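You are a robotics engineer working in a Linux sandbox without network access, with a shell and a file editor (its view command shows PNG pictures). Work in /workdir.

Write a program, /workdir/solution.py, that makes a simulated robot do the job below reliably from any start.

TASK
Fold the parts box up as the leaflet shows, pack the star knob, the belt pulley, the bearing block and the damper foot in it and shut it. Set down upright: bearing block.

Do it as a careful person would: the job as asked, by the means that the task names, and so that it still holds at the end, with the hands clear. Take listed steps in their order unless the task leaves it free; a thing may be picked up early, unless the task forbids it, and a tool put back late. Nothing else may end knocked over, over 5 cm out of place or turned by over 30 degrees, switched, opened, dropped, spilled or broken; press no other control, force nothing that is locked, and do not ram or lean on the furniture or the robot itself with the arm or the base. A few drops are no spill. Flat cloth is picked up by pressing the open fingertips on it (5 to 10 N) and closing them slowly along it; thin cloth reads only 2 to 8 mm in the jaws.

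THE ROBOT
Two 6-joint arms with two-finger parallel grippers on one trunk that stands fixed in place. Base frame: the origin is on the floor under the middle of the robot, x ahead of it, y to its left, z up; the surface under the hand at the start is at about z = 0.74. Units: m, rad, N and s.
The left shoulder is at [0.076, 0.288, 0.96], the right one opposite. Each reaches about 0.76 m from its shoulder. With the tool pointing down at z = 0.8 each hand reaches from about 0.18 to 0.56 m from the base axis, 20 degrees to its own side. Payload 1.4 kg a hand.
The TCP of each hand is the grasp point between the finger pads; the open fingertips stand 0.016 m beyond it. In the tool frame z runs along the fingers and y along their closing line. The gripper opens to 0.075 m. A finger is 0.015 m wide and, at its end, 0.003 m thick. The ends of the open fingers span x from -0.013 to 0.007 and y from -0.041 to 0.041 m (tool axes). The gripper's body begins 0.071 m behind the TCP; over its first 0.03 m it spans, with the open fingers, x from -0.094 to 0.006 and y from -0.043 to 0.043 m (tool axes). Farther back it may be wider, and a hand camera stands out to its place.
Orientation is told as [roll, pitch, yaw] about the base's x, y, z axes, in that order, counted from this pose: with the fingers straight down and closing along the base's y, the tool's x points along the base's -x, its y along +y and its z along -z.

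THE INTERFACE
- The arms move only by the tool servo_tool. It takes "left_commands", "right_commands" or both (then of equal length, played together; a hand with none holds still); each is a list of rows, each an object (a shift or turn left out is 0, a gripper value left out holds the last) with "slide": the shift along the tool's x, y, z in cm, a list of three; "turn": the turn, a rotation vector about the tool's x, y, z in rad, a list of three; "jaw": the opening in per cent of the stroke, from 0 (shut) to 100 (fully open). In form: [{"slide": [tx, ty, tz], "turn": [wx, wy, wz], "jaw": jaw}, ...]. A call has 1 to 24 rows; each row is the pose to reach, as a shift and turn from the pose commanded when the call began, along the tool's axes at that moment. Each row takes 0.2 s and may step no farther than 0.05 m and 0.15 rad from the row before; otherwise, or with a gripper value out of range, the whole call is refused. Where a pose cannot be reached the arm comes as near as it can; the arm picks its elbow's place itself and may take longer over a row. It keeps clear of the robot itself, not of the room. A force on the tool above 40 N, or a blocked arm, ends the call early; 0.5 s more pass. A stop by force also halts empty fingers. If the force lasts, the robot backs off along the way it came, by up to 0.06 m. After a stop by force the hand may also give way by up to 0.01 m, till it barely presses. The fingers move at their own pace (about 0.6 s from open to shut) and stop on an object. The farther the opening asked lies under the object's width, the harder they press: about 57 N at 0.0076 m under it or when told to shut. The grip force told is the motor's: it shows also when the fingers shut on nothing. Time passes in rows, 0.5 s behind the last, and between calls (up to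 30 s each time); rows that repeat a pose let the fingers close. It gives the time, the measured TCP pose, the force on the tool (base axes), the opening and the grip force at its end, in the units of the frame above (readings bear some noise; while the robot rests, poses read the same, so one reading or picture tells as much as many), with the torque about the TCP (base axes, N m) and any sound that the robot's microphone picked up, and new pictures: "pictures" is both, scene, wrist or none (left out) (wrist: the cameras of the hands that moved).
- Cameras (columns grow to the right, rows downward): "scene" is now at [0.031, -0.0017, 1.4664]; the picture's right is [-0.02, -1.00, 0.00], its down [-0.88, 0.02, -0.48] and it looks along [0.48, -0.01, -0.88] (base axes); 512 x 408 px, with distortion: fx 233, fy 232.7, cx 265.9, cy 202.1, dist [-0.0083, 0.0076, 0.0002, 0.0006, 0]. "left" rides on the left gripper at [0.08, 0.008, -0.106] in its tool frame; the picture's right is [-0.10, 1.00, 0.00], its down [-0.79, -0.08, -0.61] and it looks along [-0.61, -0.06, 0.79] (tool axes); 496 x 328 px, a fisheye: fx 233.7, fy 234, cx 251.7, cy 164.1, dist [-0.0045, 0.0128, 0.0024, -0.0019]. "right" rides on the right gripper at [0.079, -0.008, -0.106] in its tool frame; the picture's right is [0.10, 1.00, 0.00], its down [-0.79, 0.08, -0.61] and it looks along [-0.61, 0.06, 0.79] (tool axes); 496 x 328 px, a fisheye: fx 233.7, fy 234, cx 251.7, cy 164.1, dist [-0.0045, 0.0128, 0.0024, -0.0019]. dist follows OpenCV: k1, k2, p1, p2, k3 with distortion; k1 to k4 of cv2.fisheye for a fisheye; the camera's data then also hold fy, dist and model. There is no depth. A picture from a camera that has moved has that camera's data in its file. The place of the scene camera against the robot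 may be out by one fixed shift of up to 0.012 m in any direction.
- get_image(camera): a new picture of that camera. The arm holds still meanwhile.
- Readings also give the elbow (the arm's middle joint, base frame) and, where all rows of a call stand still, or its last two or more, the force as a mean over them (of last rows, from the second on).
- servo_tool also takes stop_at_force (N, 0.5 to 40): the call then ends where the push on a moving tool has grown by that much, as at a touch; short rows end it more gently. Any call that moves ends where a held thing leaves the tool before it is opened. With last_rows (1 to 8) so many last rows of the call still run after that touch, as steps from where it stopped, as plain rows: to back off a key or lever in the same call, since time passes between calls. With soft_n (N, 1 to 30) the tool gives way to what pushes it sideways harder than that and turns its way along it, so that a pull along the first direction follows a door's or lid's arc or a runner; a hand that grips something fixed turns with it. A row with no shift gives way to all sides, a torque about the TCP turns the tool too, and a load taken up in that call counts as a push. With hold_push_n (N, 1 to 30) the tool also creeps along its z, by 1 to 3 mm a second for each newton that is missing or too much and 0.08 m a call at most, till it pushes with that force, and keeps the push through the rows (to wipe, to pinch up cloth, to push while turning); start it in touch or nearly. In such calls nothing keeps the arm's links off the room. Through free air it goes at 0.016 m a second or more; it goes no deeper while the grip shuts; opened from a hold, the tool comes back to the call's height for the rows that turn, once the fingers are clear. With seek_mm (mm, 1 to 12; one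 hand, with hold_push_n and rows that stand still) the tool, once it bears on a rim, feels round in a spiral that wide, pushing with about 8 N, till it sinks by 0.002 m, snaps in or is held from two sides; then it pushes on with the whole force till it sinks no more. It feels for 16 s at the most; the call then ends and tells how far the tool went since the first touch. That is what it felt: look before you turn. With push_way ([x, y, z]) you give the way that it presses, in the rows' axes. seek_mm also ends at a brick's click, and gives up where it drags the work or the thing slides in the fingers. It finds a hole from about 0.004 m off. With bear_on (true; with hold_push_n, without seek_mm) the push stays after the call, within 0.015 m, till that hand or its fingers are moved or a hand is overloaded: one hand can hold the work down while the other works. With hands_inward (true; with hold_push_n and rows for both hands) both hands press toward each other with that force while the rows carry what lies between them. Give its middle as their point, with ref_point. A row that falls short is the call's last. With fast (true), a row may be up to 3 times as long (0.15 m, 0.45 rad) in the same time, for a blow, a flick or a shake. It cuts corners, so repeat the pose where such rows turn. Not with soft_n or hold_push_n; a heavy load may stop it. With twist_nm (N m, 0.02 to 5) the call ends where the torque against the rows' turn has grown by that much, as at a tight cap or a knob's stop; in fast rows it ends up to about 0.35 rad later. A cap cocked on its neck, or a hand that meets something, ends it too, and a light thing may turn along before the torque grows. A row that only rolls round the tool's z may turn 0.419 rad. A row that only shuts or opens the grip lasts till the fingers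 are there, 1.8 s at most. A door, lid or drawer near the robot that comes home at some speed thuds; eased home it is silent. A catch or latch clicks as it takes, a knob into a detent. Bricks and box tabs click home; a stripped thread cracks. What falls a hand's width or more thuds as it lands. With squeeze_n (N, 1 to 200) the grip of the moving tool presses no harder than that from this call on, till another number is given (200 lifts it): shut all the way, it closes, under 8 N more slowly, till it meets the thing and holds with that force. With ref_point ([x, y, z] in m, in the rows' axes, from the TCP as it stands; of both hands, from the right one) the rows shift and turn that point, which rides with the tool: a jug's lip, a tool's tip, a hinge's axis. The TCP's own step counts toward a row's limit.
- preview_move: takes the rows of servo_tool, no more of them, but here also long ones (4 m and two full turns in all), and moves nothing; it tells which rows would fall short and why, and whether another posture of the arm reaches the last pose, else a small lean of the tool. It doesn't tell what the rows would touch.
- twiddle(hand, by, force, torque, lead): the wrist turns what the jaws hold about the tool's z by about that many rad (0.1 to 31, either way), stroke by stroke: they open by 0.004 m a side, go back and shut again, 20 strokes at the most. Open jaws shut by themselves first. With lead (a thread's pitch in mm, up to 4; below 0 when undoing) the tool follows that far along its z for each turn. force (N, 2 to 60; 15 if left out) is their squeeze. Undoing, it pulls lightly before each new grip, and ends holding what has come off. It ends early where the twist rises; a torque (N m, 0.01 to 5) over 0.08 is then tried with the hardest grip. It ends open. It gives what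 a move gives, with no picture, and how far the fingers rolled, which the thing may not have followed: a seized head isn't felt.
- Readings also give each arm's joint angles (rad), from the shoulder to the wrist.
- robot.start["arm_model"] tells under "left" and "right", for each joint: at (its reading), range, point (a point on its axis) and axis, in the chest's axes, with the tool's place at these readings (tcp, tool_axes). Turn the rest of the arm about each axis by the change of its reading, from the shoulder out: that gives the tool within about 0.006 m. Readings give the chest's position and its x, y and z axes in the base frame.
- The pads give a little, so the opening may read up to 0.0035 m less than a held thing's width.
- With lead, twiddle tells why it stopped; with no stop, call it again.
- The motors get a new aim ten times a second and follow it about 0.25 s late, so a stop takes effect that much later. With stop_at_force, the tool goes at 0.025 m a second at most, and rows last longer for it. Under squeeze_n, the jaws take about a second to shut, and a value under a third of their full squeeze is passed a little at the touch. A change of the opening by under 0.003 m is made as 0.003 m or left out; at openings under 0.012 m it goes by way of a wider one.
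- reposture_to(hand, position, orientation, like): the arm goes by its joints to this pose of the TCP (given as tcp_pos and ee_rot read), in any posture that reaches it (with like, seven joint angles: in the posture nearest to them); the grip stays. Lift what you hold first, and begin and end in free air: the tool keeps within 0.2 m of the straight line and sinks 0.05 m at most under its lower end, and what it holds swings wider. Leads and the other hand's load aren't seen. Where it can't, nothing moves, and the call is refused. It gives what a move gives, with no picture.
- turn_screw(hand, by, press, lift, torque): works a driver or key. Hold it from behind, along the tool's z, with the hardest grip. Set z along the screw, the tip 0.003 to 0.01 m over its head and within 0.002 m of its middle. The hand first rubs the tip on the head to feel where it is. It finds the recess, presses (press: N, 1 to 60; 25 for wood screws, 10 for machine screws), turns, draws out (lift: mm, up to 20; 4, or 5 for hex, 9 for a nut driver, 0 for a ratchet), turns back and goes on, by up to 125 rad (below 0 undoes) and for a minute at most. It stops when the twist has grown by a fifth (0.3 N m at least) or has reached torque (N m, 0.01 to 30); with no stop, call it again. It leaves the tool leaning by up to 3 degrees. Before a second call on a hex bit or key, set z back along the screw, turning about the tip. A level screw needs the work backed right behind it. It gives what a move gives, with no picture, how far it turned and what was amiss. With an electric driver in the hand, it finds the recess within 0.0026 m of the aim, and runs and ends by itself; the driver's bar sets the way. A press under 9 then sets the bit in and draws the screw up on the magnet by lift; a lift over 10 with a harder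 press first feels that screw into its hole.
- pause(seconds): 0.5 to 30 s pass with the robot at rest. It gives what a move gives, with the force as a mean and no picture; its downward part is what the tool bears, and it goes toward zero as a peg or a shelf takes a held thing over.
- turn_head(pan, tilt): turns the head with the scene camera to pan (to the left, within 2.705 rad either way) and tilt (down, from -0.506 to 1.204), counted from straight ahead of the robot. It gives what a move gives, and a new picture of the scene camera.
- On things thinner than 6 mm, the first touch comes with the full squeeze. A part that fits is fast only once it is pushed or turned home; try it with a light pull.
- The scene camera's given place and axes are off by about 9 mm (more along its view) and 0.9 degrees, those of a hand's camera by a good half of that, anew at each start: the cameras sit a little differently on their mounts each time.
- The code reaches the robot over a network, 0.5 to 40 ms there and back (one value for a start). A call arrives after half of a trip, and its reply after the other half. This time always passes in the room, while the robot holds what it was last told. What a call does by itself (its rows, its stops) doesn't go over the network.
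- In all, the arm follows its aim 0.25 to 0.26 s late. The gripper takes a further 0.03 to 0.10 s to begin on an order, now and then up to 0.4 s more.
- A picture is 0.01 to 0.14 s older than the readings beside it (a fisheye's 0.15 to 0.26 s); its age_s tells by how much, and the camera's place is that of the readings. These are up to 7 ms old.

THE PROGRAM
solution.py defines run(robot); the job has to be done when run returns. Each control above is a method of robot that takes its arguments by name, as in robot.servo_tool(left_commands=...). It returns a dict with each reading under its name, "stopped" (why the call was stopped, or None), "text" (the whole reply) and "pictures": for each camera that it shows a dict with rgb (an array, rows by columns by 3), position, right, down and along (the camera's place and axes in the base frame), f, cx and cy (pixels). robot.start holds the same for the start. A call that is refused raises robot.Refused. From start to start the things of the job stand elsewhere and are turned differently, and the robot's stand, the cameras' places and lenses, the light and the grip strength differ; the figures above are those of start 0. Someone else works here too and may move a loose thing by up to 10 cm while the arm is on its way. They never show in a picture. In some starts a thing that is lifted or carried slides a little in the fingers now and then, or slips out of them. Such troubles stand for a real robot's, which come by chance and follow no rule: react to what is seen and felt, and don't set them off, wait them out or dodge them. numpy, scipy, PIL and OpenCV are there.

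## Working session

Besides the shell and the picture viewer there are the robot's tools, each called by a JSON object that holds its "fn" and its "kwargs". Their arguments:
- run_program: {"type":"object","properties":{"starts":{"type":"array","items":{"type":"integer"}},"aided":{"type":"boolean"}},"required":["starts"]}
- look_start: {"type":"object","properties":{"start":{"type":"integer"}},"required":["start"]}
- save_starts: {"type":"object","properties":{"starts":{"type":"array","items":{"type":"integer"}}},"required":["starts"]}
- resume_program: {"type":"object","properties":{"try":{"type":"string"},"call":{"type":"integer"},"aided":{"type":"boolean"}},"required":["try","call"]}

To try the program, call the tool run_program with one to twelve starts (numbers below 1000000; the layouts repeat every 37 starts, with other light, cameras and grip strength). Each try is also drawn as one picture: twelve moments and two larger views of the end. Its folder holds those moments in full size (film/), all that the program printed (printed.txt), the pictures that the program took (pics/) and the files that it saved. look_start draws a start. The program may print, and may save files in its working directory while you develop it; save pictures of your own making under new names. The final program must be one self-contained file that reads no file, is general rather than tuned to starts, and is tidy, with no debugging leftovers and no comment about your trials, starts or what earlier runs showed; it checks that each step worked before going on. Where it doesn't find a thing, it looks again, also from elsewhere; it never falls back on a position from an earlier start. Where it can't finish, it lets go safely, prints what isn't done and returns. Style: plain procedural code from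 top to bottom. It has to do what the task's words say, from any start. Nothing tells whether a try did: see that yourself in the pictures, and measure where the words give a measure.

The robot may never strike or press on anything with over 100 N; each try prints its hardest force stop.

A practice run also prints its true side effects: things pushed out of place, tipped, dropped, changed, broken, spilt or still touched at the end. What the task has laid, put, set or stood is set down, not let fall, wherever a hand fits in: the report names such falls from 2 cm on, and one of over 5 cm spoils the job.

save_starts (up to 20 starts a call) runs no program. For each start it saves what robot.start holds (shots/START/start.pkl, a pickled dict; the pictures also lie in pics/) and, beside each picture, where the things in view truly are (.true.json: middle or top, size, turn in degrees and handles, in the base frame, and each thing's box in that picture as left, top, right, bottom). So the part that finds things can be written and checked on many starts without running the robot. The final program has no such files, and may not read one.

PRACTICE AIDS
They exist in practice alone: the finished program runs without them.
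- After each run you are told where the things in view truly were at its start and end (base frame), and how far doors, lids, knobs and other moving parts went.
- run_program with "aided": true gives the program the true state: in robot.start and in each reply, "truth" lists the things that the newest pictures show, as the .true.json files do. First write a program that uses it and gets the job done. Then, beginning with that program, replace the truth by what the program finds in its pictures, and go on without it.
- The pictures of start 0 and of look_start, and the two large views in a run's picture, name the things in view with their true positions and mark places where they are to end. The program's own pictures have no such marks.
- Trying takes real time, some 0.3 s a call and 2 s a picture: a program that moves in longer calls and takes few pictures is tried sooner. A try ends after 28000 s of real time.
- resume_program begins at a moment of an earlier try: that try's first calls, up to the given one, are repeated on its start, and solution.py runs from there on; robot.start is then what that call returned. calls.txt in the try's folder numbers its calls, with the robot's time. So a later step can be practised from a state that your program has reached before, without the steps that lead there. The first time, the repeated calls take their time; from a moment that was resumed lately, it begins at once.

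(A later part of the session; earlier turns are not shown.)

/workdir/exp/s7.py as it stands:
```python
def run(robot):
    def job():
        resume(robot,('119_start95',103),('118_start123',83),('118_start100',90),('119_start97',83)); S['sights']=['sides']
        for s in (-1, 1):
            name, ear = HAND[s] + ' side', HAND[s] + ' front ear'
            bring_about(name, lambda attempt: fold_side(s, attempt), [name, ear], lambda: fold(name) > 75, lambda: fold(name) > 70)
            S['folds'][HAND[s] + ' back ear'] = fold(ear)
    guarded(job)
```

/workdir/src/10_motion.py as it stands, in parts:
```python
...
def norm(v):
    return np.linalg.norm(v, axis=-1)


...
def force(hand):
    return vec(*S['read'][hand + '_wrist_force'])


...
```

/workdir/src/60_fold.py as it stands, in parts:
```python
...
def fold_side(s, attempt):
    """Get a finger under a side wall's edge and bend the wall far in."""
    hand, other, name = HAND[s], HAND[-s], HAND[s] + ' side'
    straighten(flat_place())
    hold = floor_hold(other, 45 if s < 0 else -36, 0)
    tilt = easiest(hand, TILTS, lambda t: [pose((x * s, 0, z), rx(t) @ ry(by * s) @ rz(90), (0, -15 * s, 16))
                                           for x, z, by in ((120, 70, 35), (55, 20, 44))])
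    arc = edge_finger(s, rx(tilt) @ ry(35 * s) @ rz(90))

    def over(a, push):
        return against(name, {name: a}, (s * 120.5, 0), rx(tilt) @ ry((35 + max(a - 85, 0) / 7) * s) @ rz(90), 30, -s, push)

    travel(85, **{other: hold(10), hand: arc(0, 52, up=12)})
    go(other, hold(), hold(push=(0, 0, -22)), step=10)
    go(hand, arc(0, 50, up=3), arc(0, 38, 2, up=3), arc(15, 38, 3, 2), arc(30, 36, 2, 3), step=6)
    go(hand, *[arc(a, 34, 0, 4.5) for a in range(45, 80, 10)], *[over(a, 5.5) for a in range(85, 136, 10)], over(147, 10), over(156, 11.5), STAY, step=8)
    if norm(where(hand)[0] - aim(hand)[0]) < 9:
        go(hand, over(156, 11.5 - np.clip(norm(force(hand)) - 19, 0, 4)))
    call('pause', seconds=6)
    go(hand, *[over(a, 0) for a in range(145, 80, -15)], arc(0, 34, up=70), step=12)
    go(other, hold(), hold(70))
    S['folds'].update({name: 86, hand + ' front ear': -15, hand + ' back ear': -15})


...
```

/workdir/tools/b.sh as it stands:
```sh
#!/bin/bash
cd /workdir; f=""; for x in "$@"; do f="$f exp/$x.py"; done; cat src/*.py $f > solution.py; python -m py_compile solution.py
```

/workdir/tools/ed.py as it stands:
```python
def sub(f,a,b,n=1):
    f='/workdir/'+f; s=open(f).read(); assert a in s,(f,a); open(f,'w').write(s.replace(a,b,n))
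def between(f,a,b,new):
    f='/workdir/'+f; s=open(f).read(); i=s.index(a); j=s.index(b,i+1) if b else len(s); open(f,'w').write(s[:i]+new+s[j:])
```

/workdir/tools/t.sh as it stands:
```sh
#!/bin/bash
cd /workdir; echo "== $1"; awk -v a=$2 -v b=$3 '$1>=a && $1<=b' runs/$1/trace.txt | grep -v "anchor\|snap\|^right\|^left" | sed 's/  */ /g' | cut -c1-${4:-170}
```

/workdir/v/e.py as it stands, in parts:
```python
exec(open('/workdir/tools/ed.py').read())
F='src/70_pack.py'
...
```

{"fn": "resume_program", "kwargs": {"try": "119_start95", "call": 103, "aided": true}}

```text
start 95: the program ran to its end; ended at 266 s after 9 calls; force stops 0; side effects: none; picture: runs/120_start95/film.png
truly, at the start (base frame, m): parts box middle [0.425, 0.156, 0.741], turned -101.0 degrees; star knob middle [0.524, -0.111, 0.756], turned 114.0 degrees; parts box inside top [0.426, 0.156, 0.743], turned -101.0 degrees; belt pulley middle [0.495, -0.045, 0.755], turned 114.0 degrees; bearing block middle [0.435, -0.15, 0.758], turned -156.0 degrees; damper foot middle [0.406, -0.085, 0.756], turned 114.0 degrees; parts box right front ear middle [0.311, 0.068, 0.741], turned to -0.0 degrees (shut 90.0, open 0.0); parts box front wall middle [0.333, 0.173, 0.741], turned to -0.0 degrees (shut 90.0, open 0.0); parts box wall top middle [0.309, 0.178, 0.741], turned to -0.0 degrees (shut 90.0, open 0.0); parts box inner wall middle [0.285, 0.183, 0.741], turned to 0.0 degrees (shut 90.0, open 0.0); parts box right side middle [0.404, 0.05, 0.741], turned to 0.0 degrees (shut 90.0, open 0.0); blue t-shirt middle [0.388, -0.349, 0.777], its own corners (two of the hem, then the upper outer ends) [[0.364, -0.378, 0.745], [0.375, -0.319, 0.745], [0.358, -0.26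, 0.745], [0.434, -0.395, 0.745]], the middle of its top edge [0.402, -0.322, 0.804], 19% lying open; parts box left front ear middle [0.351, 0.28, 0.741], turned to -0.0 degrees (shut 90.0, open 0.0); shirt basket middle [0.38, -0.34, 0.77], turned -90.0 degrees; parts box right back ear middle [0.495, 0.033, 0.741], turned to 0.0 degrees (shut 90.0, open 0.0); parts box left side middle [0.445, 0.262, 0.741], turned to 0.0 degrees (shut 90.0, open 0.0)
truly, at the end (base frame, m): parts box middle [0.419, 0.164, 0.742], turned -90.0 degrees; star knob middle [0.524, -0.111, 0.756], turned 114.0 degrees; parts box inside top [0.421, 0.164, 0.743], turned -90.0 degrees; belt pulley middle [0.495, -0.045, 0.755], turned 114.0 degrees; bearing block middle [0.435, -0.15, 0.758], turned -156.0 degrees; damper foot middle [0.406, -0.085, 0.756], turned 114.0 degrees; parts box right front ear middle [0.324, 0.07, 0.762], turned to -11.3 degrees (shut 90.0, open 0.0); parts box right side middle [0.418, 0.075, 0.763], turned to 85.1 degrees (shut 90.0, open 0.0); parts box left side middle [0.419, 0.252, 0.763], turned to 85.7 degrees (shut 90.0, open 0.0); parts box left front ear middle [0.325, 0.258, 0.762], turned to -12.5 degrees (shut 90.0, open 0.0); parts box front wall middle [0.326, 0.164, 0.742], turned to 0.2 degrees (shut 90.0, open 0.0); parts box wall top middle [0.301, 0.164, 0.742], turned to -0.0 degrees (shut 90.0, open 0.0); parts box right back ear middle [0.51, 0.07, 0.762], turned to -11.3 degrees (shut 90.0, open 0.0); parts box left back ear middle [0.511, 0.256, 0.762], turned to -12.5 degrees (shut 90.0, open 0.0); parts box inner wall middle [0.276, 0.164, 0.742], turned to -0.0 degrees (shut 90.0, open 0.0); parts box back wall middle [0.512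, 0.163, 0.742], turned to 0.0 degrees (shut 90.0, open 0.0)
truly, parts that move: parts box right front ear turns from 90 (shut) to 0 (open) degrees: -0 at the start, -27.2 to -0 on the way, -11.3 at the end; parts box front wall turns from 90 (shut) to 0 (open) degrees: -0 at the start, -0 to 3.3 on the way, 0.2 at the end; parts box wall top turns from 90 (shut) to 0 (open) degrees: -0 at the start, -0 to -0 on the way, -0 at the end; parts box inner wall turns from 90 (shut) to 0 (open) degrees: 0 at the start, 0 to 0 on the way, -0 at the end; parts box right side turns from 90 (shut) to 0 (open) degrees: 0 at the start, 0 to 145.9 on the way, 85.1 at the end; parts box left front ear turns from 90 (shut) to 0 (open) degrees: -0 at the start, -28.5 to 0.1 on the way, -12.5 at the end; parts box right back ear turns from 90 (shut) to 0 (open) degrees: 0 at the start, -27.2 to 0.6 on the way, -11.3 at the end; parts box left side turns from 90 (shut) to 0 (open) degrees: 0 at the start, 0 to 146.7 on the way, 85.7 at the end
112:RS85 RBE-11 RFE-11;
```

```bash
cd /workdir; ls runs | tail -3; tools/t.sh 120_start95 103 112
```

```text
119_start95
119_start97
120_start95
== 120_start95
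104 travel<fold_side:12 L[-36,6,10] e1,0,0 F1,1,2 g0 R[126,6,21] e2,4,-1 F1,-2,2 g30 
105 fold_side:13 L[-36,6,3] e-1,-2,-3 F-2,2,22 g0 
106 fold_side:14 R[106,6,27] e-3,4,-1 F2,0,-4 g30 RS32 
107 fold_side:15 R[46,0,28] e9,-1,-4 F12,3,15 g30 RS142 RFE-14 RBE-14 
108 fold_side:18 RS146 RFE-27 RBE-27 
109 fold_side:19 R[108,6,79] e0,3,-2 F-1,2,-1 g30 RS85 RFE-11 RBE-11 
110 fold_side:20 L[-36,6,70] e3,0,1 F0,2,-2 g0 
111 travel<views_from:4 L[-68,-33,151] e2,0,1 F0,1,-2 g75 R[77,-51,142] e-1,4,-3 F-3,2,0 g75 
```

{"fn": "resume_program", "kwargs": {"try": "118_start123", "call": 83, "aided": true}}

```text
start 123: the program ran to its end; ended at 247 s after 20 calls; force stops 0; side effects: none; picture: runs/121_start123/film.png
truly, at the start (base frame, m): parts box middle [0.401, 0.052, 0.741], turned -96.0 degrees; star knob middle [0.515, -0.158, 0.756], turned -102.0 degrees; parts box inside top [0.403, 0.051, 0.743], turned -96.0 degrees; belt pulley middle [0.5, -0.228, 0.755], turned -102.0 degrees; bearing block middle [0.611, -0.178, 0.758], turned -12.0 degrees; damper foot middle [0.596, -0.249, 0.756], turned -102.0 degrees; parts box wall top middle [0.284, 0.065, 0.741], turned to -0.0 degrees (shut 90.0, open 0.0); parts box inner wall middle [0.26, 0.068, 0.741], turned to -0.0 degrees (shut 90.0, open 0.0); parts box front wall middle [0.309, 0.062, 0.741], turned to -0.0 degrees (shut 90.0, open 0.0); parts box right front ear middle [0.295, -0.045, 0.741], turned to -0.0 degrees (shut 90.0, open 0.0); parts box right side middle [0.389, -0.056, 0.741], turned to 0.0 degrees (shut 90.0, open 0.0); parts box left front ear middle [0.319, 0.17, 0.741], turned to -0.0 degrees (shut 90.0, open 0.0); blue t-shirt middle [0.488, -0.449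, 0.777], its own corners (two of the hem, then the upper outer ends) [[0.464, -0.478, 0.745], [0.475, -0.419, 0.745], [0.458, -0.36, 0.745], [0.534, -0.495, 0.745]], the middle of its top edge [0.502, -0.422, 0.804], 19% lying open; shirt basket middle [0.48, -0.44, 0.77], turned -90.0 degrees; parts box left side middle [0.413, 0.159, 0.741], turned to 0.0 degrees (shut 90.0, open 0.0); parts box back wall middle [0.494, 0.041, 0.741], turned to -0.0 degrees (shut 90.0, open 0.0)
truly, at the end (base frame, m): parts box middle [0.419, 0.071, 0.742], turned -91.0 degrees; star knob middle [0.515, -0.158, 0.756], turned -102.0 degrees; parts box inside top [0.421, 0.071, 0.743], turned -91.0 degrees; belt pulley middle [0.5, -0.228, 0.755], turned -102.0 degrees; bearing block middle [0.611, -0.178, 0.758], turned -12.0 degrees; damper foot middle [0.596, -0.249, 0.756], turned -102.0 degrees; parts box left side middle [0.421, 0.158, 0.763], turned to 88.2 degrees (shut 90.0, open 0.0); parts box right side middle [0.417, -0.018, 0.763], turned to 85.0 degrees (shut 90.0, open 0.0); parts box left front ear middle [0.328, 0.17, 0.763], turned to -21.3 degrees (shut 90.0, open 0.0); parts box right front ear middle [0.322, -0.02, 0.762], turned to -10.1 degrees (shut 90.0, open 0.0); parts box front wall middle [0.326, 0.073, 0.742], turned to 0.2 degrees (shut 90.0, open 0.0); parts box left back ear middle [0.512, 0.165, 0.763], turned to -21.3 degrees (shut 90.0, open 0.0); parts box right back ear middle [0.509, -0.024, 0.762], turned to -10.1 degrees (shut 90.0, open 0.0); parts box wall top middle [0.301, 0.073, 0.742], turned to -0.0 degrees (shut 90.0, open 0.0); parts box inner wall middle [0.276, 0.074, 0.742], turned to -0.0 degrees (shut 90.0, open 0.0);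 parts box back wall middle [0.512, 0.069, 0.742], turned to -0.0 degrees (shut 90.0, open 0.0)
truly, parts that move: parts box wall top turns from 90 (shut) to 0 (open) degrees: -0 at the start, -0 to -0 on the way, -0 at the end; parts box inner wall turns from 90 (shut) to 0 (open) degrees: -0 at the start, -0 to -0 on the way, -0 at the end; parts box front wall turns from 90 (shut) to 0 (open) degrees: -0 at the start, -0 to 3.4 on the way, 0.2 at the end; parts box right front ear turns from 90 (shut) to 0 (open) degrees: -0 at the start, -24.7 to -0 on the way, -10.1 at the end; parts box right side turns from 90 (shut) to 0 (open) degrees: 0 at the start, 0 to 144.9 on the way, 85 at the end; parts box left front ear turns from 90 (shut) to 0 (open) degrees: -0 at the start, -45.7 to -0 on the way, -21.3 at the end; parts box left side turns from 90 (shut) to 0 (open) degrees: 0 at the start, 0 to 150.9 on the way, 88.2 at the end; parts box back wall turns from 90 (shut) to 0 (open) degrees: -0 at the start, -0 to 10.5 on the way, -0 at the end
93:LS88 LBE-21 LFE-21; 103:RS85 RBE-10(-15) RFE-10;
```

```bash
cd /workdir; tools/t.sh 121_start123 84 112 | grep "fold_side:1[5-9]"
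```

```text
87 fold_side:15 L[-46,0,28] e-3,-2,-1 F-13,1,18 g29 LS145 LFE-22 LBE-22 
88 fold_side:17 L[-46,0,28] e-2,-2,-1 F-11,3,13 g29 LS147 LFE-30 LBE-30 
89 fold_side:18 LS151 LFE-46 LBE-46 
90 fold_side:19 L[-108,6,79] e2,-1,-0 F0,1,-1 g30 LS88 LFE-21 LBE-21 
97 fold_side:15 R[46,0,28] e4,-3,0 F7,1,13 g29 RS142 RFE-14 RBE-14 
98 fold_side:17 R[46,0,28] e4,-3,0 F8,1,12 g29 RFE-18 RBE-18 
99 fold_side:18 RS145 RFE-25 RBE-25 
100 fold_side:19 R[108,6,79] e1,0,2 F0,0,0 g30 RS85 RFE-10 RBE-10 
```

```bash
cd /workdir; python - <<'E'
exec(open('/workdir/tools/ed.py').read())
sub('src/60_fold.py',"11.5 - np.clip(norm(force(hand)) - 19, 0, 4)","11.5 - np.clip(1.6 * (norm(force(hand)) - 19), 0, 6)")
E
tools/b.sh r0 r1
```

```text
(no output)
```

{"fn": "run_program", "kwargs": {"starts": [98,101,102,103,105,106], "aided": true}}

```text
start 98: the program ran to its end; ended at 886 s after 385 calls; force stops 0; side effects: none; picture: runs/122_start98/film.png
truly, at the start (base frame, m): parts box middle [0.471, 0.147, 0.741], turned -125.0 degrees; star knob middle [0.37, -0.071, 0.756], turned -88.0 degrees; parts box inside top [0.473, 0.146, 0.743], turned -125.0 degrees; belt pulley middle [0.372, -0.143, 0.755], turned -88.0 degrees; bearing block middle [0.468, -0.068, 0.758], turned 2.0 degrees; damper foot middle [0.47, -0.14, 0.756], turned -88.0 degrees; parts box wall top middle [0.375, 0.215, 0.741], turned to -0.0 degrees (shut 90.0, open 0.0); parts box front wall middle [0.395, 0.201, 0.741], turned to -0.0 degrees (shut 90.0, open 0.0); parts box inner wall middle [0.355, 0.229, 0.741], turned to 0.0 degrees (shut 90.0, open 0.0); parts box right front ear middle [0.331, 0.114, 0.741], turned to -0.0 degrees (shut 90.0, open 0.0);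 order tray middle [0.421, -0.106, 0.747], turned -88.0 degrees; parts box right side middle [0.409, 0.059, 0.741], turned to 0.0 degrees (shut 90.0, open 0.0); parts box left front ear middle [0.456, 0.29, 0.741], turned to -0.0 degrees (shut 90.0, open 0.0); parts box left side middle [0.534, 0.236, 0.741], turned to 0.0 degrees (shut 90.0, open 0.0); parts box back wall middle [0.548, 0.093, 0.741], turned to -0.0 degrees (shut 90.0, open 0.0); parts box right back ear middle [0.485, 0.006, 0.741], turned to 0.0 degrees (shut 90.0, open 0.0)
truly, at the end (base frame, m): parts box inside top [0.375, 0.077, 0.743], turned -89.0 degrees; folded blue t-shirt middle [0.405, 0.595, 0.771], turned -89.0 degrees; blue t-shirt middle [0.438, -0.349, 0.777], its own corners (two of the hem, then the upper outer ends) [[0.414, -0.378, 0.745], [0.425, -0.319, 0.745], [0.408, -0.26, 0.745], [0.484, -0.395, 0.745]], the middle of its top edge [0.452, -0.322, 0.804], 19% lying open; shirt basket middle [0.43, -0.34, 0.77], turned -90.0 degrees; folded blue t-shirt middle [0.415, 0.599, 0.75], turned -91.0 degrees; parts box left side middle [0.372, 0.164, 0.763], turned to 90.0 degrees (shut 90.0, open 0.0); parts box left lid wing middle [0.375, 0.16, 0.765], turned to 87.5 degrees (shut 90.0, open 0.0); parts box wall top middle [0.305, 0.076, 0.785], turned to 89.6 degrees (shut 90.0, open 0.0)
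truly, parts that move: parts box wall top turns from 90 (shut) to 0 (open) degrees: -0 at the start, -0 to 97.6 on the way, 89.6 at the end; parts box front wall turns from 90 (shut) to 0 (open) degrees: -0 at the start, -0 to 90.8 on the way, 89.3 at the end; parts box inner wall turns from 90 (shut) to 0 (open) degrees: 0 at the start, 0 to 105.6 on the way, 89.4 at the end; parts box right front ear turns from 90 (shut) to 0 (open) degrees: -0 at the start, -27.9 to 150.1 on the way, 89.5 at the end; parts box right side turns from 90 (shut) to 0 (open) degrees: 0 at the start, 0 to 146.2 on the way, 90 at the end; parts box left front ear turns from 90 (shut) to 0 (open) degrees: -0 at the start, -28.5 to 143.3 on the way, 89.6 at the end; parts box left side turns from 90 (shut) to 0 (open) degrees: 0 at the start, 0 to 146.7 on the way, 90 at the end; parts box back wall turns from 90 (shut) to 0 (open) degrees: -0 at the start, -0.9 to 90.6 on the way, 90.2 at the end
drag [ 3 11 -2]; err [ 5.2 -6.5 -0.9] edge 221 taken -36
62:; 73:RS13; 84:LS12; 94:LS86 LBE-13 LFE-13; 104:RS86 RBE-12 RFE-12; 115:RS78 RFE88; 126:LS77(72) LFE84; 141:RS86 LS86 FW20; 162:LFE90 FW89 IW88 WT91; 177:LBE88; 192:RBE86; 239:LS92 BW38 LW60 RW62 FL67; 264:sta l12 [1 0] ; 288:bel r-20 [7 1] ; 312:dam r0 [1 2] ; 335:bea r36 [3 0] ; 339:LID6; 351:; 384:BW90 LID93 LW88 RW88 FL88; The box is folded, packed and shut.

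start 101: the program ran to its end; ended at 974 s after 424 calls; force stops 0; side effects: none; picture: runs/122_start101/film.png
truly, at the start (base frame, m): parts box middle [0.356, 0.091, 0.741], turned -85.0 degrees; star knob middle [0.447, -0.259, 0.756], turned 90.0 degrees; parts box inside top [0.357, 0.091, 0.743], turned -85.0 degrees; belt pulley middle [0.448, -0.187, 0.755], turned 90.0 degrees; bearing block middle [0.349, -0.259, 0.758], turned 180.0 degrees; damper foot middle [0.35, -0.187, 0.756], turned 90.0 degrees; parts box right front ear middle [0.271, -0.025, 0.741], turned to -0.0 degrees (shut 90.0, open 0.0); parts box front wall middle [0.263, 0.083, 0.741], turned to -0.0 degrees (shut 90.0, open 0.0); parts box wall top middle [0.238, 0.08, 0.741], turned to -0.0 degrees (shut 90.0, open 0.0); parts box inner wall middle [0.214, 0.078, 0.741], turned to -0.0 degrees (shut 90.0, open 0.0); parts box right side middle [0.366, -0.017, 0.741], turned to 0.0 degrees (shut 90.0, open 0.0); parts box left front ear middle [0.251, 0.19, 0.741], turned to -0.0 degrees (shut 90.0, open 0.0); parts box right back ear middle [0.458, -0.008, 0.741], turned to 0.0 degrees (shut 90.0, open 0.0); parts box back wall middle [0.448, 0.1, 0.741], turned to -0.0 degrees (shut 90.0, open 0.0); parts box left side middle [0.346, 0.199, 0.741], turned to 0.0 degrees (shut 90.0, open 0.0); order tray middle [0.398, -0.223, 0.747], turned 90.0 degrees
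truly, at the end (base frame, m): parts box inside top [0.389, 0.083, 0.743], turned -85.0 degrees; blue t-shirt middle [0.438, -0.449, 0.777], its own corners (two of the hem, then the upper outer ends) [[0.414, -0.478, 0.745], [0.425, -0.419, 0.745], [0.408, -0.36, 0.745], [0.484, -0.495, 0.745]], the middle of its top edge [0.452, -0.422, 0.804], 19% lying open; folded blue t-shirt middle [0.405, 0.495, 0.771], turned -89.0 degrees; shirt basket middle [0.43, -0.44, 0.77], turned -90.0 degrees; folded blue t-shirt middle [0.415, 0.499, 0.75], turned -91.0 degrees; order tray middle [0.398, -0.223, 0.747], turned 90.0 degrees; parts box left side middle [0.38, 0.169, 0.763], turned to 90.4 degrees (shut 90.0, open 0.0); parts box left lid wing middle [0.383, 0.166, 0.766], turned to 87.6 degrees (shut 90.0, open 0.0)
truly, parts that move: parts box right front ear turns from 90 (shut) to 0 (open) degrees: -0 at the start, -31 to 148.2 on the way, 89.5 at the end; parts box front wall turns from 90 (shut) to 0 (open) degrees: -0 at the start, -0 to 90.7 on the way, 89.3 at the end; parts box wall top turns from 90 (shut) to 0 (open) degrees: -0 at the start, -0 to 97.9 on the way, 88.2 at the end; parts box inner wall turns from 90 (shut) to 0 (open) degrees: -0 at the start, -0 to 108.2 on the way, 90.8 at the end; parts box right side turns from 90 (shut) to 0 (open) degrees: 0 at the start, 0 to 147.3 on the way, 89.5 at the end; parts box left front ear turns from 90 (shut) to 0 (open) degrees: -0 at the start, -35.7 to 144 on the way, 89.6 at the end; parts box right back ear turns from 90 (shut) to 0 (open) degrees: 0 at the start, -31 to 145.6 on the way, 89.8 at the end; parts box back wall turns from 90 (shut) to 0 (open) degrees: -0 at the start, -0.9 to 90.6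 on the way, 90.3 at the end
miss l 0; drag [-8  6  3]; drag [-3  7  2]; err [ -3.7 -10.   -1.9] edge 207 taken -150
70:; 81:RS13; 92:LS12; 102:LS87 LBE-16 LFE-16; 112:RS86 RBE-14 RFE-14; 123:RS79 RFE87; 134:LS78 LFE85; 149:RS87 LS87 FW19; 167:LFE90 FW89 IW89 WT90; 182:LBE88(93); 197:RBE86; lid creases: the left wing is not between the fingers
225: d[25  6 -2]; 227:; 274:BW37 LID5 LW62 RW62 FL66; 300:bel r-20 [ 3 -1] ; 328:dam l36 [0 0] ; 351:sta r0 [-1  2] ; 374:bea r28 [4 3] ; 378:; 390:; 423:BW93 LID92 LW88 RW87(94) FL88; The box is folded, packed and shut.

start 102: the program ran to its end; ended at 900 s after 389 calls; force stops 0; side effects: none; picture: runs/122_start102/film.png
truly, at the start (base frame, m): parts box middle [0.473, 0.194, 0.741], turned -80.0 degrees; star knob middle [0.389, -0.015, 0.756], turned -85.0 degrees; parts box inside top [0.475, 0.194, 0.743], turned -80.0 degrees; belt pulley middle [0.395, -0.087, 0.755], turned -85.0 degrees; bearing block middle [0.487, -0.007, 0.758], turned 5.0 degrees; damper foot middle [0.493, -0.079, 0.756], turned -85.0 degrees; parts box wall top middle [0.357, 0.173, 0.741], turned to -0.0 degrees (shut 90.0, open 0.0); parts box inner wall middle [0.333, 0.169, 0.741], turned to -0.0 degrees (shut 90.0, open 0.0); parts box front wall middle [0.381, 0.178, 0.741], turned to -0.0 degrees (shut 90.0, open 0.0); parts box left front ear middle [0.36, 0.284, 0.741], turned to -0.0 degrees (shut 90.0, open 0.0); parts box right front ear middle [0.398, 0.071, 0.741], turned to -0.0 degrees (shut 90.0, open 0.0); parts box left side middle [0.454, 0.3, 0.741], turned to 0.0 degrees (shut 90.0, open 0.0); parts box right side middle [0.492, 0.087, 0.741], turned to 0.0 degrees (shut 90.0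, open 0.0); order tray middle [0.442, -0.047, 0.747], turned -85.0 degrees; parts box back wall middle [0.565, 0.21, 0.741], turned to -0.0 degrees (shut 90.0, open 0.0); parts box left back ear middle [0.545, 0.316, 0.741], turned to 0.0 degrees (shut 90.0, open 0.0)
truly, at the end (base frame, m): parts box inside top [0.387, 0.141, 0.743], turned -89.0 degrees; parts box left side middle [0.384, 0.227, 0.763], turned to 90.0 degrees (shut 90.0, open 0.0); parts box left lid wing middle [0.386, 0.223, 0.766], turned to 87.5 degrees (shut 90.0, open 0.0); folded blue t-shirt middle [0.505, 0.645, 0.771], turned -89.0 degrees; parts box wall top middle [0.317, 0.139, 0.785], turned to 89.1 degrees (shut 90.0, open 0.0); parts box front wall middle [0.314, 0.139, 0.763], turned to 89.3 degrees (shut 90.0, open 0.0); parts box lid flap middle [0.324, 0.139, 0.763], turned to 89.0 degrees (shut 90.0, open 0.0); folded blue t-shirt middle [0.515, 0.649, 0.75], turned -91.0 degrees; parts box lid middle [0.39, 0.141, 0.783], turned to 91.3 degrees (shut 90.0, open 0.0); blue t-shirt middle [0.538, -0.299, 0.777], its own corners (two of the hem, then the upper outer ends) [[0.514, -0.328, 0.745], [0.525, -0.269, 0.745], [0.508, -0.21, 0.745], [0.584, -0.345, 0.745]], the middle of its top edge [0.552, -0.272, 0.804], 19% lying open; shirt basket middle [0.53, -0.29, 0.77], turned -90.0 degrees; parts box back wall middle [0.457, 0.142, 0.763], turned to 90.4 degrees (shut 90.0, open 0.0)
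truly, parts that move: parts box wall top turns from 90 (shut) to 0 (open) degrees: -0 at the start, -0 to 97.9 on the way, 89.1 at the end; parts box inner wall turns from 90 (shut) to 0 (open) degrees: -0 at the start, -0 to 108.4 on the way, 89.9 at the end; parts box front wall turns from 90 (shut) to 0 (open) degrees: -0 at the start, -0 to 90.7 on the way, 89.3 at the end; parts box left front ear turns from 90 (shut) to 0 (open) degrees: -0 at the start, -52.5 to 143.9 on the way, 89.5 at the end; parts box right front ear turns from 90 (shut) to 0 (open) degrees: -0 at the start, -27.9 to 146.2 on the way, 89.5 at the end; parts box left side turns from 90 (shut) to 0 (open) degrees: 0 at the start, 0 to 152.8 on the way, 90 at the end; parts box right side turns from 90 (shut) to 0 (open) degrees: 0 at the start, 0 to 146.4 on the way, 90 at the end; parts box back wall turns from 90 (shut) to 0 (open) degrees: -0 at the start, -0.9 to 90.6 on the way, 90.4 at the end
drag [ 8 -7  0]; drag [ 9 -9  1]; miss r 7; err [-5.1  4.8  1.3] edge 304 taken 36
66:; 77:RS13; 88:LS12; 98:LS89 LBE-24(-19) LFE-24; 108:RS86 RBE-12 RFE-12; 119:RS78 RFE86; 130:LS80 LFE84; 145:RS86 LS89 FW21; 167:LFE90 FW89 IW88 WT91; 183:LBE88; 198:RBE85; 245:BW39 LW59 RW62 FL68; 270:bea l12 [-1 -1] ; 293:dam l36 [ 0 -6] ; 316:bel l36 [-4 -9] ; 339:sta l12 [-3 -4] ; 343:; 355:; 388:RBE90 BW90 LID91 LW88 RW88 FL89 s0.40; The box is folded, packed and shut.

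start 103: the program ran to its end; ended at 871 s after 381 calls; force stops 0; side effects: none; picture: runs/122_start103/film.png
truly, at the start (base frame, m): parts box middle [0.39, 0.199, 0.741], turned -111.0 degrees; star knob middle [0.289, 0.002, 0.756], turned -99.0 degrees; parts box inside top [0.391, 0.199, 0.743], turned -111.0 degrees; belt pulley middle [0.278, -0.069, 0.755], turned -99.0 degrees; bearing block middle [0.386, -0.013, 0.758], turned -9.0 degrees; damper foot middle [0.375, -0.084, 0.756], turned -99.0 degrees; order tray middle [0.333, -0.041, 0.747], turned -99.0 degrees; parts box right front ear middle [0.262, 0.132, 0.741], turned to -0.0 degrees (shut 90.0, open 0.0); parts box front wall middle [0.303, 0.233, 0.741], turned to -0.0 degrees (shut 90.0, open 0.0); parts box wall top middle [0.279, 0.241, 0.741], turned to -0.0 degrees (shut 90.0, open 0.0); parts box inner wall middle [0.257, 0.25, 0.741], turned to 0.0 degrees (shut 90.0, open 0.0); parts box right side middle [0.351, 0.098, 0.741], turned to 0.0 degrees (shut 90.0, open 0.0); parts box left front ear middle [0.339, 0.334, 0.741], turned to -0.0 degrees (shut 90.0, open 0.0); parts box right back ear middle [0.438, 0.066, 0.741], turned to 0.0 degrees (shut 90.0, open 0.0); parts box back wall middle [0.477, 0.166, 0.741], turned to -0.0 degrees (shut 90.0, open 0.0); parts box left side middle [0.428, 0.3, 0.741], turned to 0.0 degrees (shut 90.0, open 0.0)
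truly, at the end (base frame, m): parts box inside top [0.39, 0.151, 0.743], turned -88.0 degrees; folded blue t-shirt middle [0.305, 0.645, 0.771], turned -89.0 degrees; blue t-shirt middle [0.338, -0.299, 0.777], its own corners (two of the hem, then the upper outer ends) [[0.314, -0.328, 0.745], [0.325, -0.269, 0.745], [0.308, -0.21, 0.745], [0.384, -0.345, 0.745]], the middle of its top edge [0.352, -0.272, 0.804], 19% lying open; folded blue t-shirt middle [0.315, 0.649, 0.75], turned -91.0 degrees; shirt basket middle [0.33, -0.29, 0.77], turned -90.0 degrees; parts box left side middle [0.385, 0.237, 0.763], turned to 90.1 degrees (shut 90.0, open 0.0); parts box left lid wing middle [0.388, 0.234, 0.765], turned to 87.5 degrees (shut 90.0, open 0.0); parts box wall top middle [0.32, 0.149, 0.785], turned to 89.6 degrees (shut 90.0, open 0.0); parts box front wall middle [0.316, 0.148, 0.763], turned to 89.3 degrees (shut 90.0, open 0.0); parts box lid middle [0.393, 0.151, 0.782], turned to 92.0 degrees (shut 90.0, open 0.0); parts box back wall middle [0.459, 0.154, 0.763], turned to 90.4 degrees (shut 90.0, open 0.0); box leaflet middle [0.646, 0.54, 0.873], turned -96.0 degrees
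truly, parts that move: parts box right front ear turns from 90 (shut) to 0 (open) degrees: -0 at the start, -30.1 to 147.8 on the way, 89.5 at the end; parts box front wall turns from 90 (shut) to 0 (open) degrees: -0 at the start, -0 to 90.7 on the way, 89.3 at the end; parts box wall top turns from 90 (shut) to 0 (open) degrees: -0 at the start, -0 to 91.2 on the way, 89.6 at the end; parts box inner wall turns from 90 (shut) to 0 (open) degrees: 0 at the start, 0 to 105.1 on the way, 89.4 at the end; parts box right side turns from 90 (shut) to 0 (open) degrees: 0 at the start, 0 to 147.1 on the way, 90.2 at the end; parts box left front ear turns from 90 (shut) to 0 (open) degrees: -0 at the start, -31.2 to 143.3 on the way, 89.5 at the end; parts box right back ear turns from 90 (shut) to 0 (open) degrees: 0 at the start, -30.1 to 146.9 on the way, 89.8 at the end; parts box back wall turns from 90 (shut) to 0 (open) degrees: -0 at the start, -0.9 to 90.6 on the way, 90.4 at the end
drag [-2 -8 -2]; miss r 7; err [-7.4  4.6  0.9] edge 182 taken 48
59:; 70:RS13; 81:LS12; 91:LS86 LBE-14 LFE-14; 101:RS86 RBE-13 RFE-13; 112:RS78 RFE87; 123:LS79 LFE84; 138:RS86 LS87 FW21; 160:LFE90 FW89 IW88 WT91; 175:LBE92; 190:RBE86; 237:LS92 BW39 LW60 RW62 FL66; 262:dam l28 [ 1 -3] ; 285:bel l0 [-3 -5] ; 308:bea l12 [-3 -6] ; 331:sta l12 [-4 -2] ; 335:; 347:; 380:RBE92 BW90 LID92 LW88 RW88 FL88; The box is folded, packed and shut.

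start 105: the program ran to its end; ended at 887 s after 385 calls; force stops 0; side effects: none; picture: runs/122_start105/film.png
truly, at the start (base frame, m): parts box middle [0.378, 0.031, 0.741], turned -76.0 degrees; star knob middle [0.294, -0.174, 0.756], turned -76.0 degrees; parts box inside top [0.38, 0.032, 0.743], turned -76.0 degrees; belt pulley middle [0.312, -0.244, 0.755], turned -76.0 degrees; bearing block middle [0.39, -0.15, 0.758], turned 14.0 degrees; damper foot middle [0.407, -0.22, 0.756], turned -76.0 degrees; parts box wall top middle [0.264, 0.003, 0.741], turned to -0.0 degrees (shut 90.0, open 0.0); parts box front wall middle [0.288, 0.009, 0.741], turned to -0.0 degrees (shut 90.0, open 0.0); parts box inner wall middle [0.24, -0.003, 0.741], turned to 0.0 degrees (shut 90.0, open 0.0); parts box left front ear middle [0.26, 0.113, 0.741], turned to -0.0 degrees (shut 90.0, open 0.0); parts box right front ear middle [0.312, -0.096, 0.741], turned to -0.0 degrees (shut 90.0, open 0.0); order tray middle [0.352, -0.197, 0.747], turned -76.0 degrees; parts box left side middle [0.352, 0.136, 0.741], turned to 0.0 degrees (shut 90.0, open 0.0); parts box right side middle [0.404, -0.074, 0.741], turned to 0.0 degrees (shut 90.0, open 0.0); parts box back wall middle [0.469, 0.054, 0.741], turned to -0.0 degrees (shut 90.0, open 0.0); blue t-shirt middle [0.338, -0.449, 0.777], its own corners (two of the hem, then the upper outer ends) [[0.314, -0.478, 0.745], [0.325, -0.419, 0.745], [0.308, -0.36, 0.745], [0.384, -0.495, 0.745]], the middle of its top edge [0.352, -0.422, 0.804], 19% lying open
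truly, at the end (base frame, m): parts box inside top [0.379, 0.07, 0.743], turned -88.0 degrees; folded blue t-shirt middle [0.305, 0.495, 0.771], turned -89.0 degrees; blue t-shirt middle [0.338, -0.449, 0.777], its own corners (two of the hem, then the upper outer ends) [[0.314, -0.478, 0.745], [0.325, -0.419, 0.745], [0.308, -0.36, 0.745], [0.384, -0.495, 0.745]], the middle of its top edge [0.352, -0.422, 0.804], 19% lying open; folded blue t-shirt middle [0.315, 0.499, 0.75], turned -91.0 degrees; shirt basket middle [0.33, -0.44, 0.77], turned -90.0 degrees; order tray middle [0.355, -0.197, 0.747], turned -76.0 degrees; box leaflet middle [0.595, 0.452, 0.873], turned -90.0 degrees; parts box left side middle [0.374, 0.157, 0.763], turned to 89.9 degrees (shut 90.0, open 0.0); parts box left lid wing middle [0.377, 0.153, 0.766], turned to 87.5 degrees (shut 90.0, open 0.0); parts box wall top middle [0.309, 0.068, 0.785], turned to 89.5 degrees (shut 90.0, open 0.0)
truly, parts that move: parts box wall top turns from 90 (shut) to 0 (open) degrees: -0 at the start, -0 to 97.9 on the way, 89.5 at the end; parts box front wall turns from 90 (shut) to 0 (open) degrees: -0 at the start, -0 to 90.7 on the way, 89.3 at the end; parts box inner wall turns from 90 (shut) to 0 (open) degrees: 0 at the start, 0 to 104.4 on the way, 89.5 at the end; parts box left front ear turns from 90 (shut) to 0 (open) degrees: -0 at the start, -26.7 to 147.7 on the way, 89.5 at the end; parts box right front ear turns from 90 (shut) to 0 (open) degrees: -0 at the start, -27.9 to 148.5 on the way, 89.5 at the end; parts box left side turns from 90 (shut) to 0 (open) degrees: 0 at the start, 0 to 145.6 on the way, 89.9 at the end; parts box right side turns from 90 (shut) to 0 (open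) degrees: 0 at the start, 0 to 146.5 on the way, 89.7 at the end; parts box back wall turns from 90 (shut) to 0 (open) degrees: -0 at the start, -0.8 to 90.6 on the way, 90.4 at the end
drag [-5 -5  0]; drag [-5 -5  1]; miss l 5; err [4.4 4.4 0.4] edge 195 taken -108
66:; 77:RS13; 88:LS12; 98:LS85 LBE-11 LFE-11; 108:RS86 RBE-12 RFE-12; 119:RS77 RFE87; 130:LS77(72) LFE87; 145:RS86 LS86 FW21; 165:FW89 IW88 WT91; 180:LBE89; 195:RBE89 LS91; 242:BW39 LW58 RW63 FL63; 267:bea r12 [1 0] ; 287:dam r12 [0 0] ; 311:sta l28 [-1 -4] ; 327:glance0.39; 335:bel r12 [-2 -1] ; 339:; 351:LID5; 384:BW90 LID92 LW88(96) RW88 FL88; The box is folded, packed and shut.

start 106: the program ran to its end; ended at 878 s after 380 calls; force stops 0; side effects: none; picture: runs/122_start106/film.png
truly, at the start (base frame, m): parts box middle [0.428, 0.115, 0.741], turned -88.0 degrees; star knob middle [0.292, -0.097, 0.756], turned -109.0 degrees; parts box inside top [0.43, 0.115, 0.743], turned -88.0 degrees; belt pulley middle [0.269, -0.165, 0.755], turned -109.0 degrees; bearing block middle [0.385, -0.129, 0.758], turned -19.0 degrees; damper foot middle [0.362, -0.197, 0.756], turned -109.0 degrees; order tray middle [0.328, -0.147, 0.747], turned -109.0 degrees; parts box wall top middle [0.31, 0.111, 0.741], turned to -0.0 degrees (shut 90.0, open 0.0); parts box inner wall middle [0.285, 0.111, 0.741], turned to 0.0 degrees (shut 90.0, open 0.0); parts box front wall middle [0.335, 0.112, 0.741], turned to -0.0 degrees (shut 90.0, open 0.0); parts box left front ear middle [0.33, 0.22, 0.741], turned to -0.0 degrees (shut 90.0, open 0.0); parts box right front ear middle [0.336, 0.004, 0.741], turned to -0.0 degrees (shut 90.0, open 0.0); parts box right side middle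 [0.431, 0.007, 0.741], turned to 0.0 degrees (shut 90.0, open 0.0); parts box left side middle [0.425, 0.223, 0.741], turned to 0.0 degrees (shut 90.0, open 0.0); blue t-shirt middle [0.388, -0.399, 0.777], its own corners (two of the hem, then the upper outer ends) [[0.364, -0.428, 0.745], [0.375, -0.369, 0.745], [0.358, -0.31, 0.745], [0.434, -0.445, 0.745]], the middle of its top edge [0.402, -0.372, 0.804], 19% lying open; shirt basket middle [0.38, -0.39, 0.77], turned -90.0 degrees
truly, at the end (base frame, m): parts box inside top [0.388, 0.08, 0.743], turned -85.0 degrees; blue t-shirt middle [0.388, -0.399, 0.777], its own corners (two of the hem, then the upper outer ends) [[0.364, -0.428, 0.745], [0.375, -0.369, 0.745], [0.358, -0.31, 0.745], [0.434, -0.445, 0.745]], the middle of its top edge [0.402, -0.372, 0.804], 19% lying open; folded blue t-shirt middle [0.355, 0.545, 0.771], turned -89.0 degrees; shirt basket middle [0.38, -0.39, 0.77], turned -90.0 degrees; folded blue t-shirt middle [0.365, 0.549, 0.75], turned -91.0 degrees; order tray middle [0.331, -0.147, 0.747], turned -108.0 degrees; parts box left side middle [0.379, 0.166, 0.763], turned to 90.4 degrees (shut 90.0, open 0.0); parts box left lid wing middle [0.382, 0.163, 0.765], turned to 87.6 degrees (shut 90.0, open 0.0); parts box wall top middle [0.318, 0.074, 0.785], turned to 89.7 degrees (shut 90.0, open 0.0)
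truly, parts that move: parts box wall top turns from 90 (shut) to 0 (open) degrees: -0 at the start, -0 to 97.3 on the way, 89.7 at the end; parts box inner wall turns from 90 (shut) to 0 (open) degrees: 0 at the start, 0 to 104 on the way, 89.4 at the end; parts box front wall turns from 90 (shut) to 0 (open) degrees: -0 at the start, -0 to 90.7 on the way, 89.3 at the end; parts box left front ear turns from 90 (shut) to 0 (open) degrees: -0 at the start, -34.6 to 146.2 on the way, 89.6 at the end; parts box right front ear turns from 90 (shut) to 0 (open) degrees: -0 at the start, -27.9 to 150.3 on the way, 89.5 at the end; parts box right side turns from 90 (shut) to 0 (open) degrees: 0 at the start, 0 to 146.6 on the way, 89.7 at the end; parts box left side turns from 90 (shut) to 0 (open) degrees: 0 at the start, 0 to 148.1 on the way, 90.4 at the end; parts box left back ear turns from 90 (shut) to 0 (open) degrees: 0 at the start, -34.6 to 153.6 on the way, 90 at the end
miss r 0; miss r 1; miss r 2; drag [ 4 10  1]; err [-1.9 -7.8 -1.3] edge 184 taken -63
67:; 78:RS13; 89:LS12; 99:LS87 LBE-16 LFE-16; 109:RS86 RBE-12 RFE-12; 120:RS78 RFE88; 131:LS78 LFE86; 146:RS86 LS87 FW21; 167:FW89 IW88 WT91; 182:LBE90; 197:RBE84(89); 244:BW36 LID6 LW60 RW62 FL65; 266:bel l28 [ 5 -8] ; 286:sta l12 [ 3 -5] ; 310:dam r0 [ 4 -2] ; 330:bea r28 [1 0] ; 334:; 346:; 379:RBE90 BW90 LID93 LW88 RW88(93) FL88; The box is folded, packed and shut.
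```

```bash
cd /workdir; tools/t.sh 122_start101 197 228 190 | grep -v views_from; tools/t.sh 122_start106 1 30 150 | grep -v "^[0-9]* snap"; cat runs/122_start106/calls.txt | head -24 | cut -c1-120
```

```text
== 122_start101
198 travel<raise_lid:2 R[348,-33,174] e-1,2,-3 F0,-3,-0 g75 box d2,-1,-0 
199 travel<take_wall:8 L[-86,-27,59] e1,-2,0 F0,-1,2 g27 box d2,-1,-0 
200 settle<take_wall:9 L[-86,-27,59] e-1,-1,-1 F-1,-1,1 g27 box d2,-1,-0 
201 take_wall:10 L[-86,-27,9] e-1,1,0 F0,0,1 g27 box d2,-1,-0 
202 jaws<take_wall:11 L[-86,-27,9] e-2,1,-1 F1,-2,0 g2 
203 slide_box:3 L[-86,-27,9] e-1,2,-1 F-1,-2,1 g2 
204 raise_lid:12 L[-86,-32,23] e-1,2,0 F1,1,-2 g2 box d0,-2,-0 
205 travel<raise_lid:13 R[126,186,74] e0,0,-0 F0,0,1 g61 box d0,-2,-0 
206 raise_lid:14 R[81,186,74] e0,1,-1 F0,-2,2 g61 box d0,-2,-0 
207 raise_lid:17 L[-86,-27,9] e0,5,8 F-1,-3,28 g2 R[88,76,125] e-1,-3,-1 F0,-2,-1 g20 box d2,12,-0 
208 raise_lid:18 R[90,85,122] e-1,-1,-0 F0,-3,0 g14 box d2,12,-0 
209 jaws<raise_lid:19 R[90,85,122] e0,-1,-1 F-1,-1,1 g1 box d2,12,-0 
210 raise_lid:25 L[-86,-27,9] e-1,11,8 F-2,1,26 g3 R[90,85,122] e0,0,-1 F-1,-3,1 g1 box d3,14,-4 
211 raise_lid:25 L[-86,-27,9] e-3,18,8 F-3,3,24 g3 R[90,85,122] e0,1,-1 F0,-3,-0 g1 box d0,22,-3 
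212 raise_lid:25 L[-86,-27,9] e-4,24,8 F-4,5,24 g3 R[90,85,122] e1,0,-2 F-1,-5,0 g1 box d-1,28,-3 
213 jaws<leave_wall:1 L[-86,-27,9] e-1,5,1 F0,0,0 g26 box d0,26,-3 
214 leave_wall:2 L[-86,-27,64] e-1,4,0 F-1,0,-2 g26 box d-1,25,-3 
215 raise_lid:27 L[-156,-42,84] e0,1,-0 F1,2,-1 g34 box d-1,25,-3 
216 travel<take_edge:2 L[-131,85,140] e-2,1,-1 F1,0,1 g34 box d-1,25,-3 
217 settle<take_edge:3 L[-131,85,140] e0,1,-1 F-2,2,-0 g34 box d-1,25,-3 
218 take_edge:4 L[-90,85,121] e2,0,2 F0,1,1 g34 box d-1,25,-3 
219 jaws<take_edge:5 L[-90,85,121] e1,-1,-0 F-1,2,-1 g0 box d-1,25,-3 
220 jaws<let_go:6 L[-89,84,121] e0,0,-1 F1,-2,1 g0 R[90,86,121] e-1,-2,-1 F0,-2,-1 g1 box d-1,25,-3 
221 let_go:9 L[-138,84,175] e-1,0,1 F1,-2,-0 g0 R[141,86,173] e-1,-2,1 F-2,-3,-0 g1 box d-1,25,-3 
228 travel<raise_lid:2 R[336,-115,174] e1,0,-1 F0,2,0 g75 
== 122_start106
5 travel<park:3 R[583,-258,204] e1,-3,-2 F-1,-1,-1 g75 
6 travel<sight_blank:6 L[-40,9,97] e0,-1,0 F0,-3,-0 g75 
8 travel<sight_blank:6 L[-38,30,75] e0,0,1 F0,-1,0 g75 
10 travel<sight_blank:6 L[-85,-58,66] e0,0,-1 F-1,-1,2 g75 
12 travel<park:3 L[-361,-213,204] e1,-2,1 F0,-2,-1 g75 
13 travel<sight_blank:6 R[49,-2,91] e0,1,-0 F1,-1,1 g75 
15 travel<sight_blank:6 R[35,29,75] e-1,0,0 F0,0,1 g75 
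17 travel<sight_blank:6 R[85,-59,66] e0,-2,0 F0,-1,2 g75 
19 travel<sight_blank:6 R[84,-10,71] e0,0,-1 F-1,0,1 g75 
21 travel<sight_blank:6 R[58,-50,67] e1,-1,0 F1,-1,1 g75 
23 travel<sight_blank:6 R[89,94,66] e0,0,-0 F1,-4,1 g75 
25 travel<drag_blank:16 L[-108,99,16] e0,0,1 F0,0,1 g0 R[108,-90,15] e-1,0,-0 F1,-1,2 g0 
26 drag_blank:17 L[-96,92,64] e0,-1,-1 F0,1,-1 g0 R[120,-97,63] e0,-1,1 F-2,1,-2 g0 
27 travel<park:3 R[567,-205,204] e2,-3,0 F-1,-2,-1 g0 
28 travel<sight_blank:6 L[-39,7,97] e0,-2,1 F0,0,-2 g74 
30 travel<sight_blank:6 L[-34,29,75] e0,0,-1 F0,1,2 g74 
1 0.7 s reposture_to
2 1.5 s reposture_to
3 4.8 s servo_tool
4 6.0 s turn_head
5 9.2 s servo_tool
6 12.3 s servo_tool
7 13.3 s servo_tool
8 15.8 s servo_tool
9 16.7 s servo_tool
10 20.3 s servo_tool
11 21.2 s servo_tool
12 25.0 s servo_tool
13 29.4 s servo_tool
14 30.3 s servo_tool
15 32.8 s servo_tool
16 33.7 s servo_tool
17 37.3 s servo_tool
18 38.2 s servo_tool
19 41.7 s servo_tool
20 42.6 s servo_tool
21 47.3 s servo_tool
22 48.2 s servo_tool
23 52.8 s servo_tool
24 53.7 s servo_tool
```

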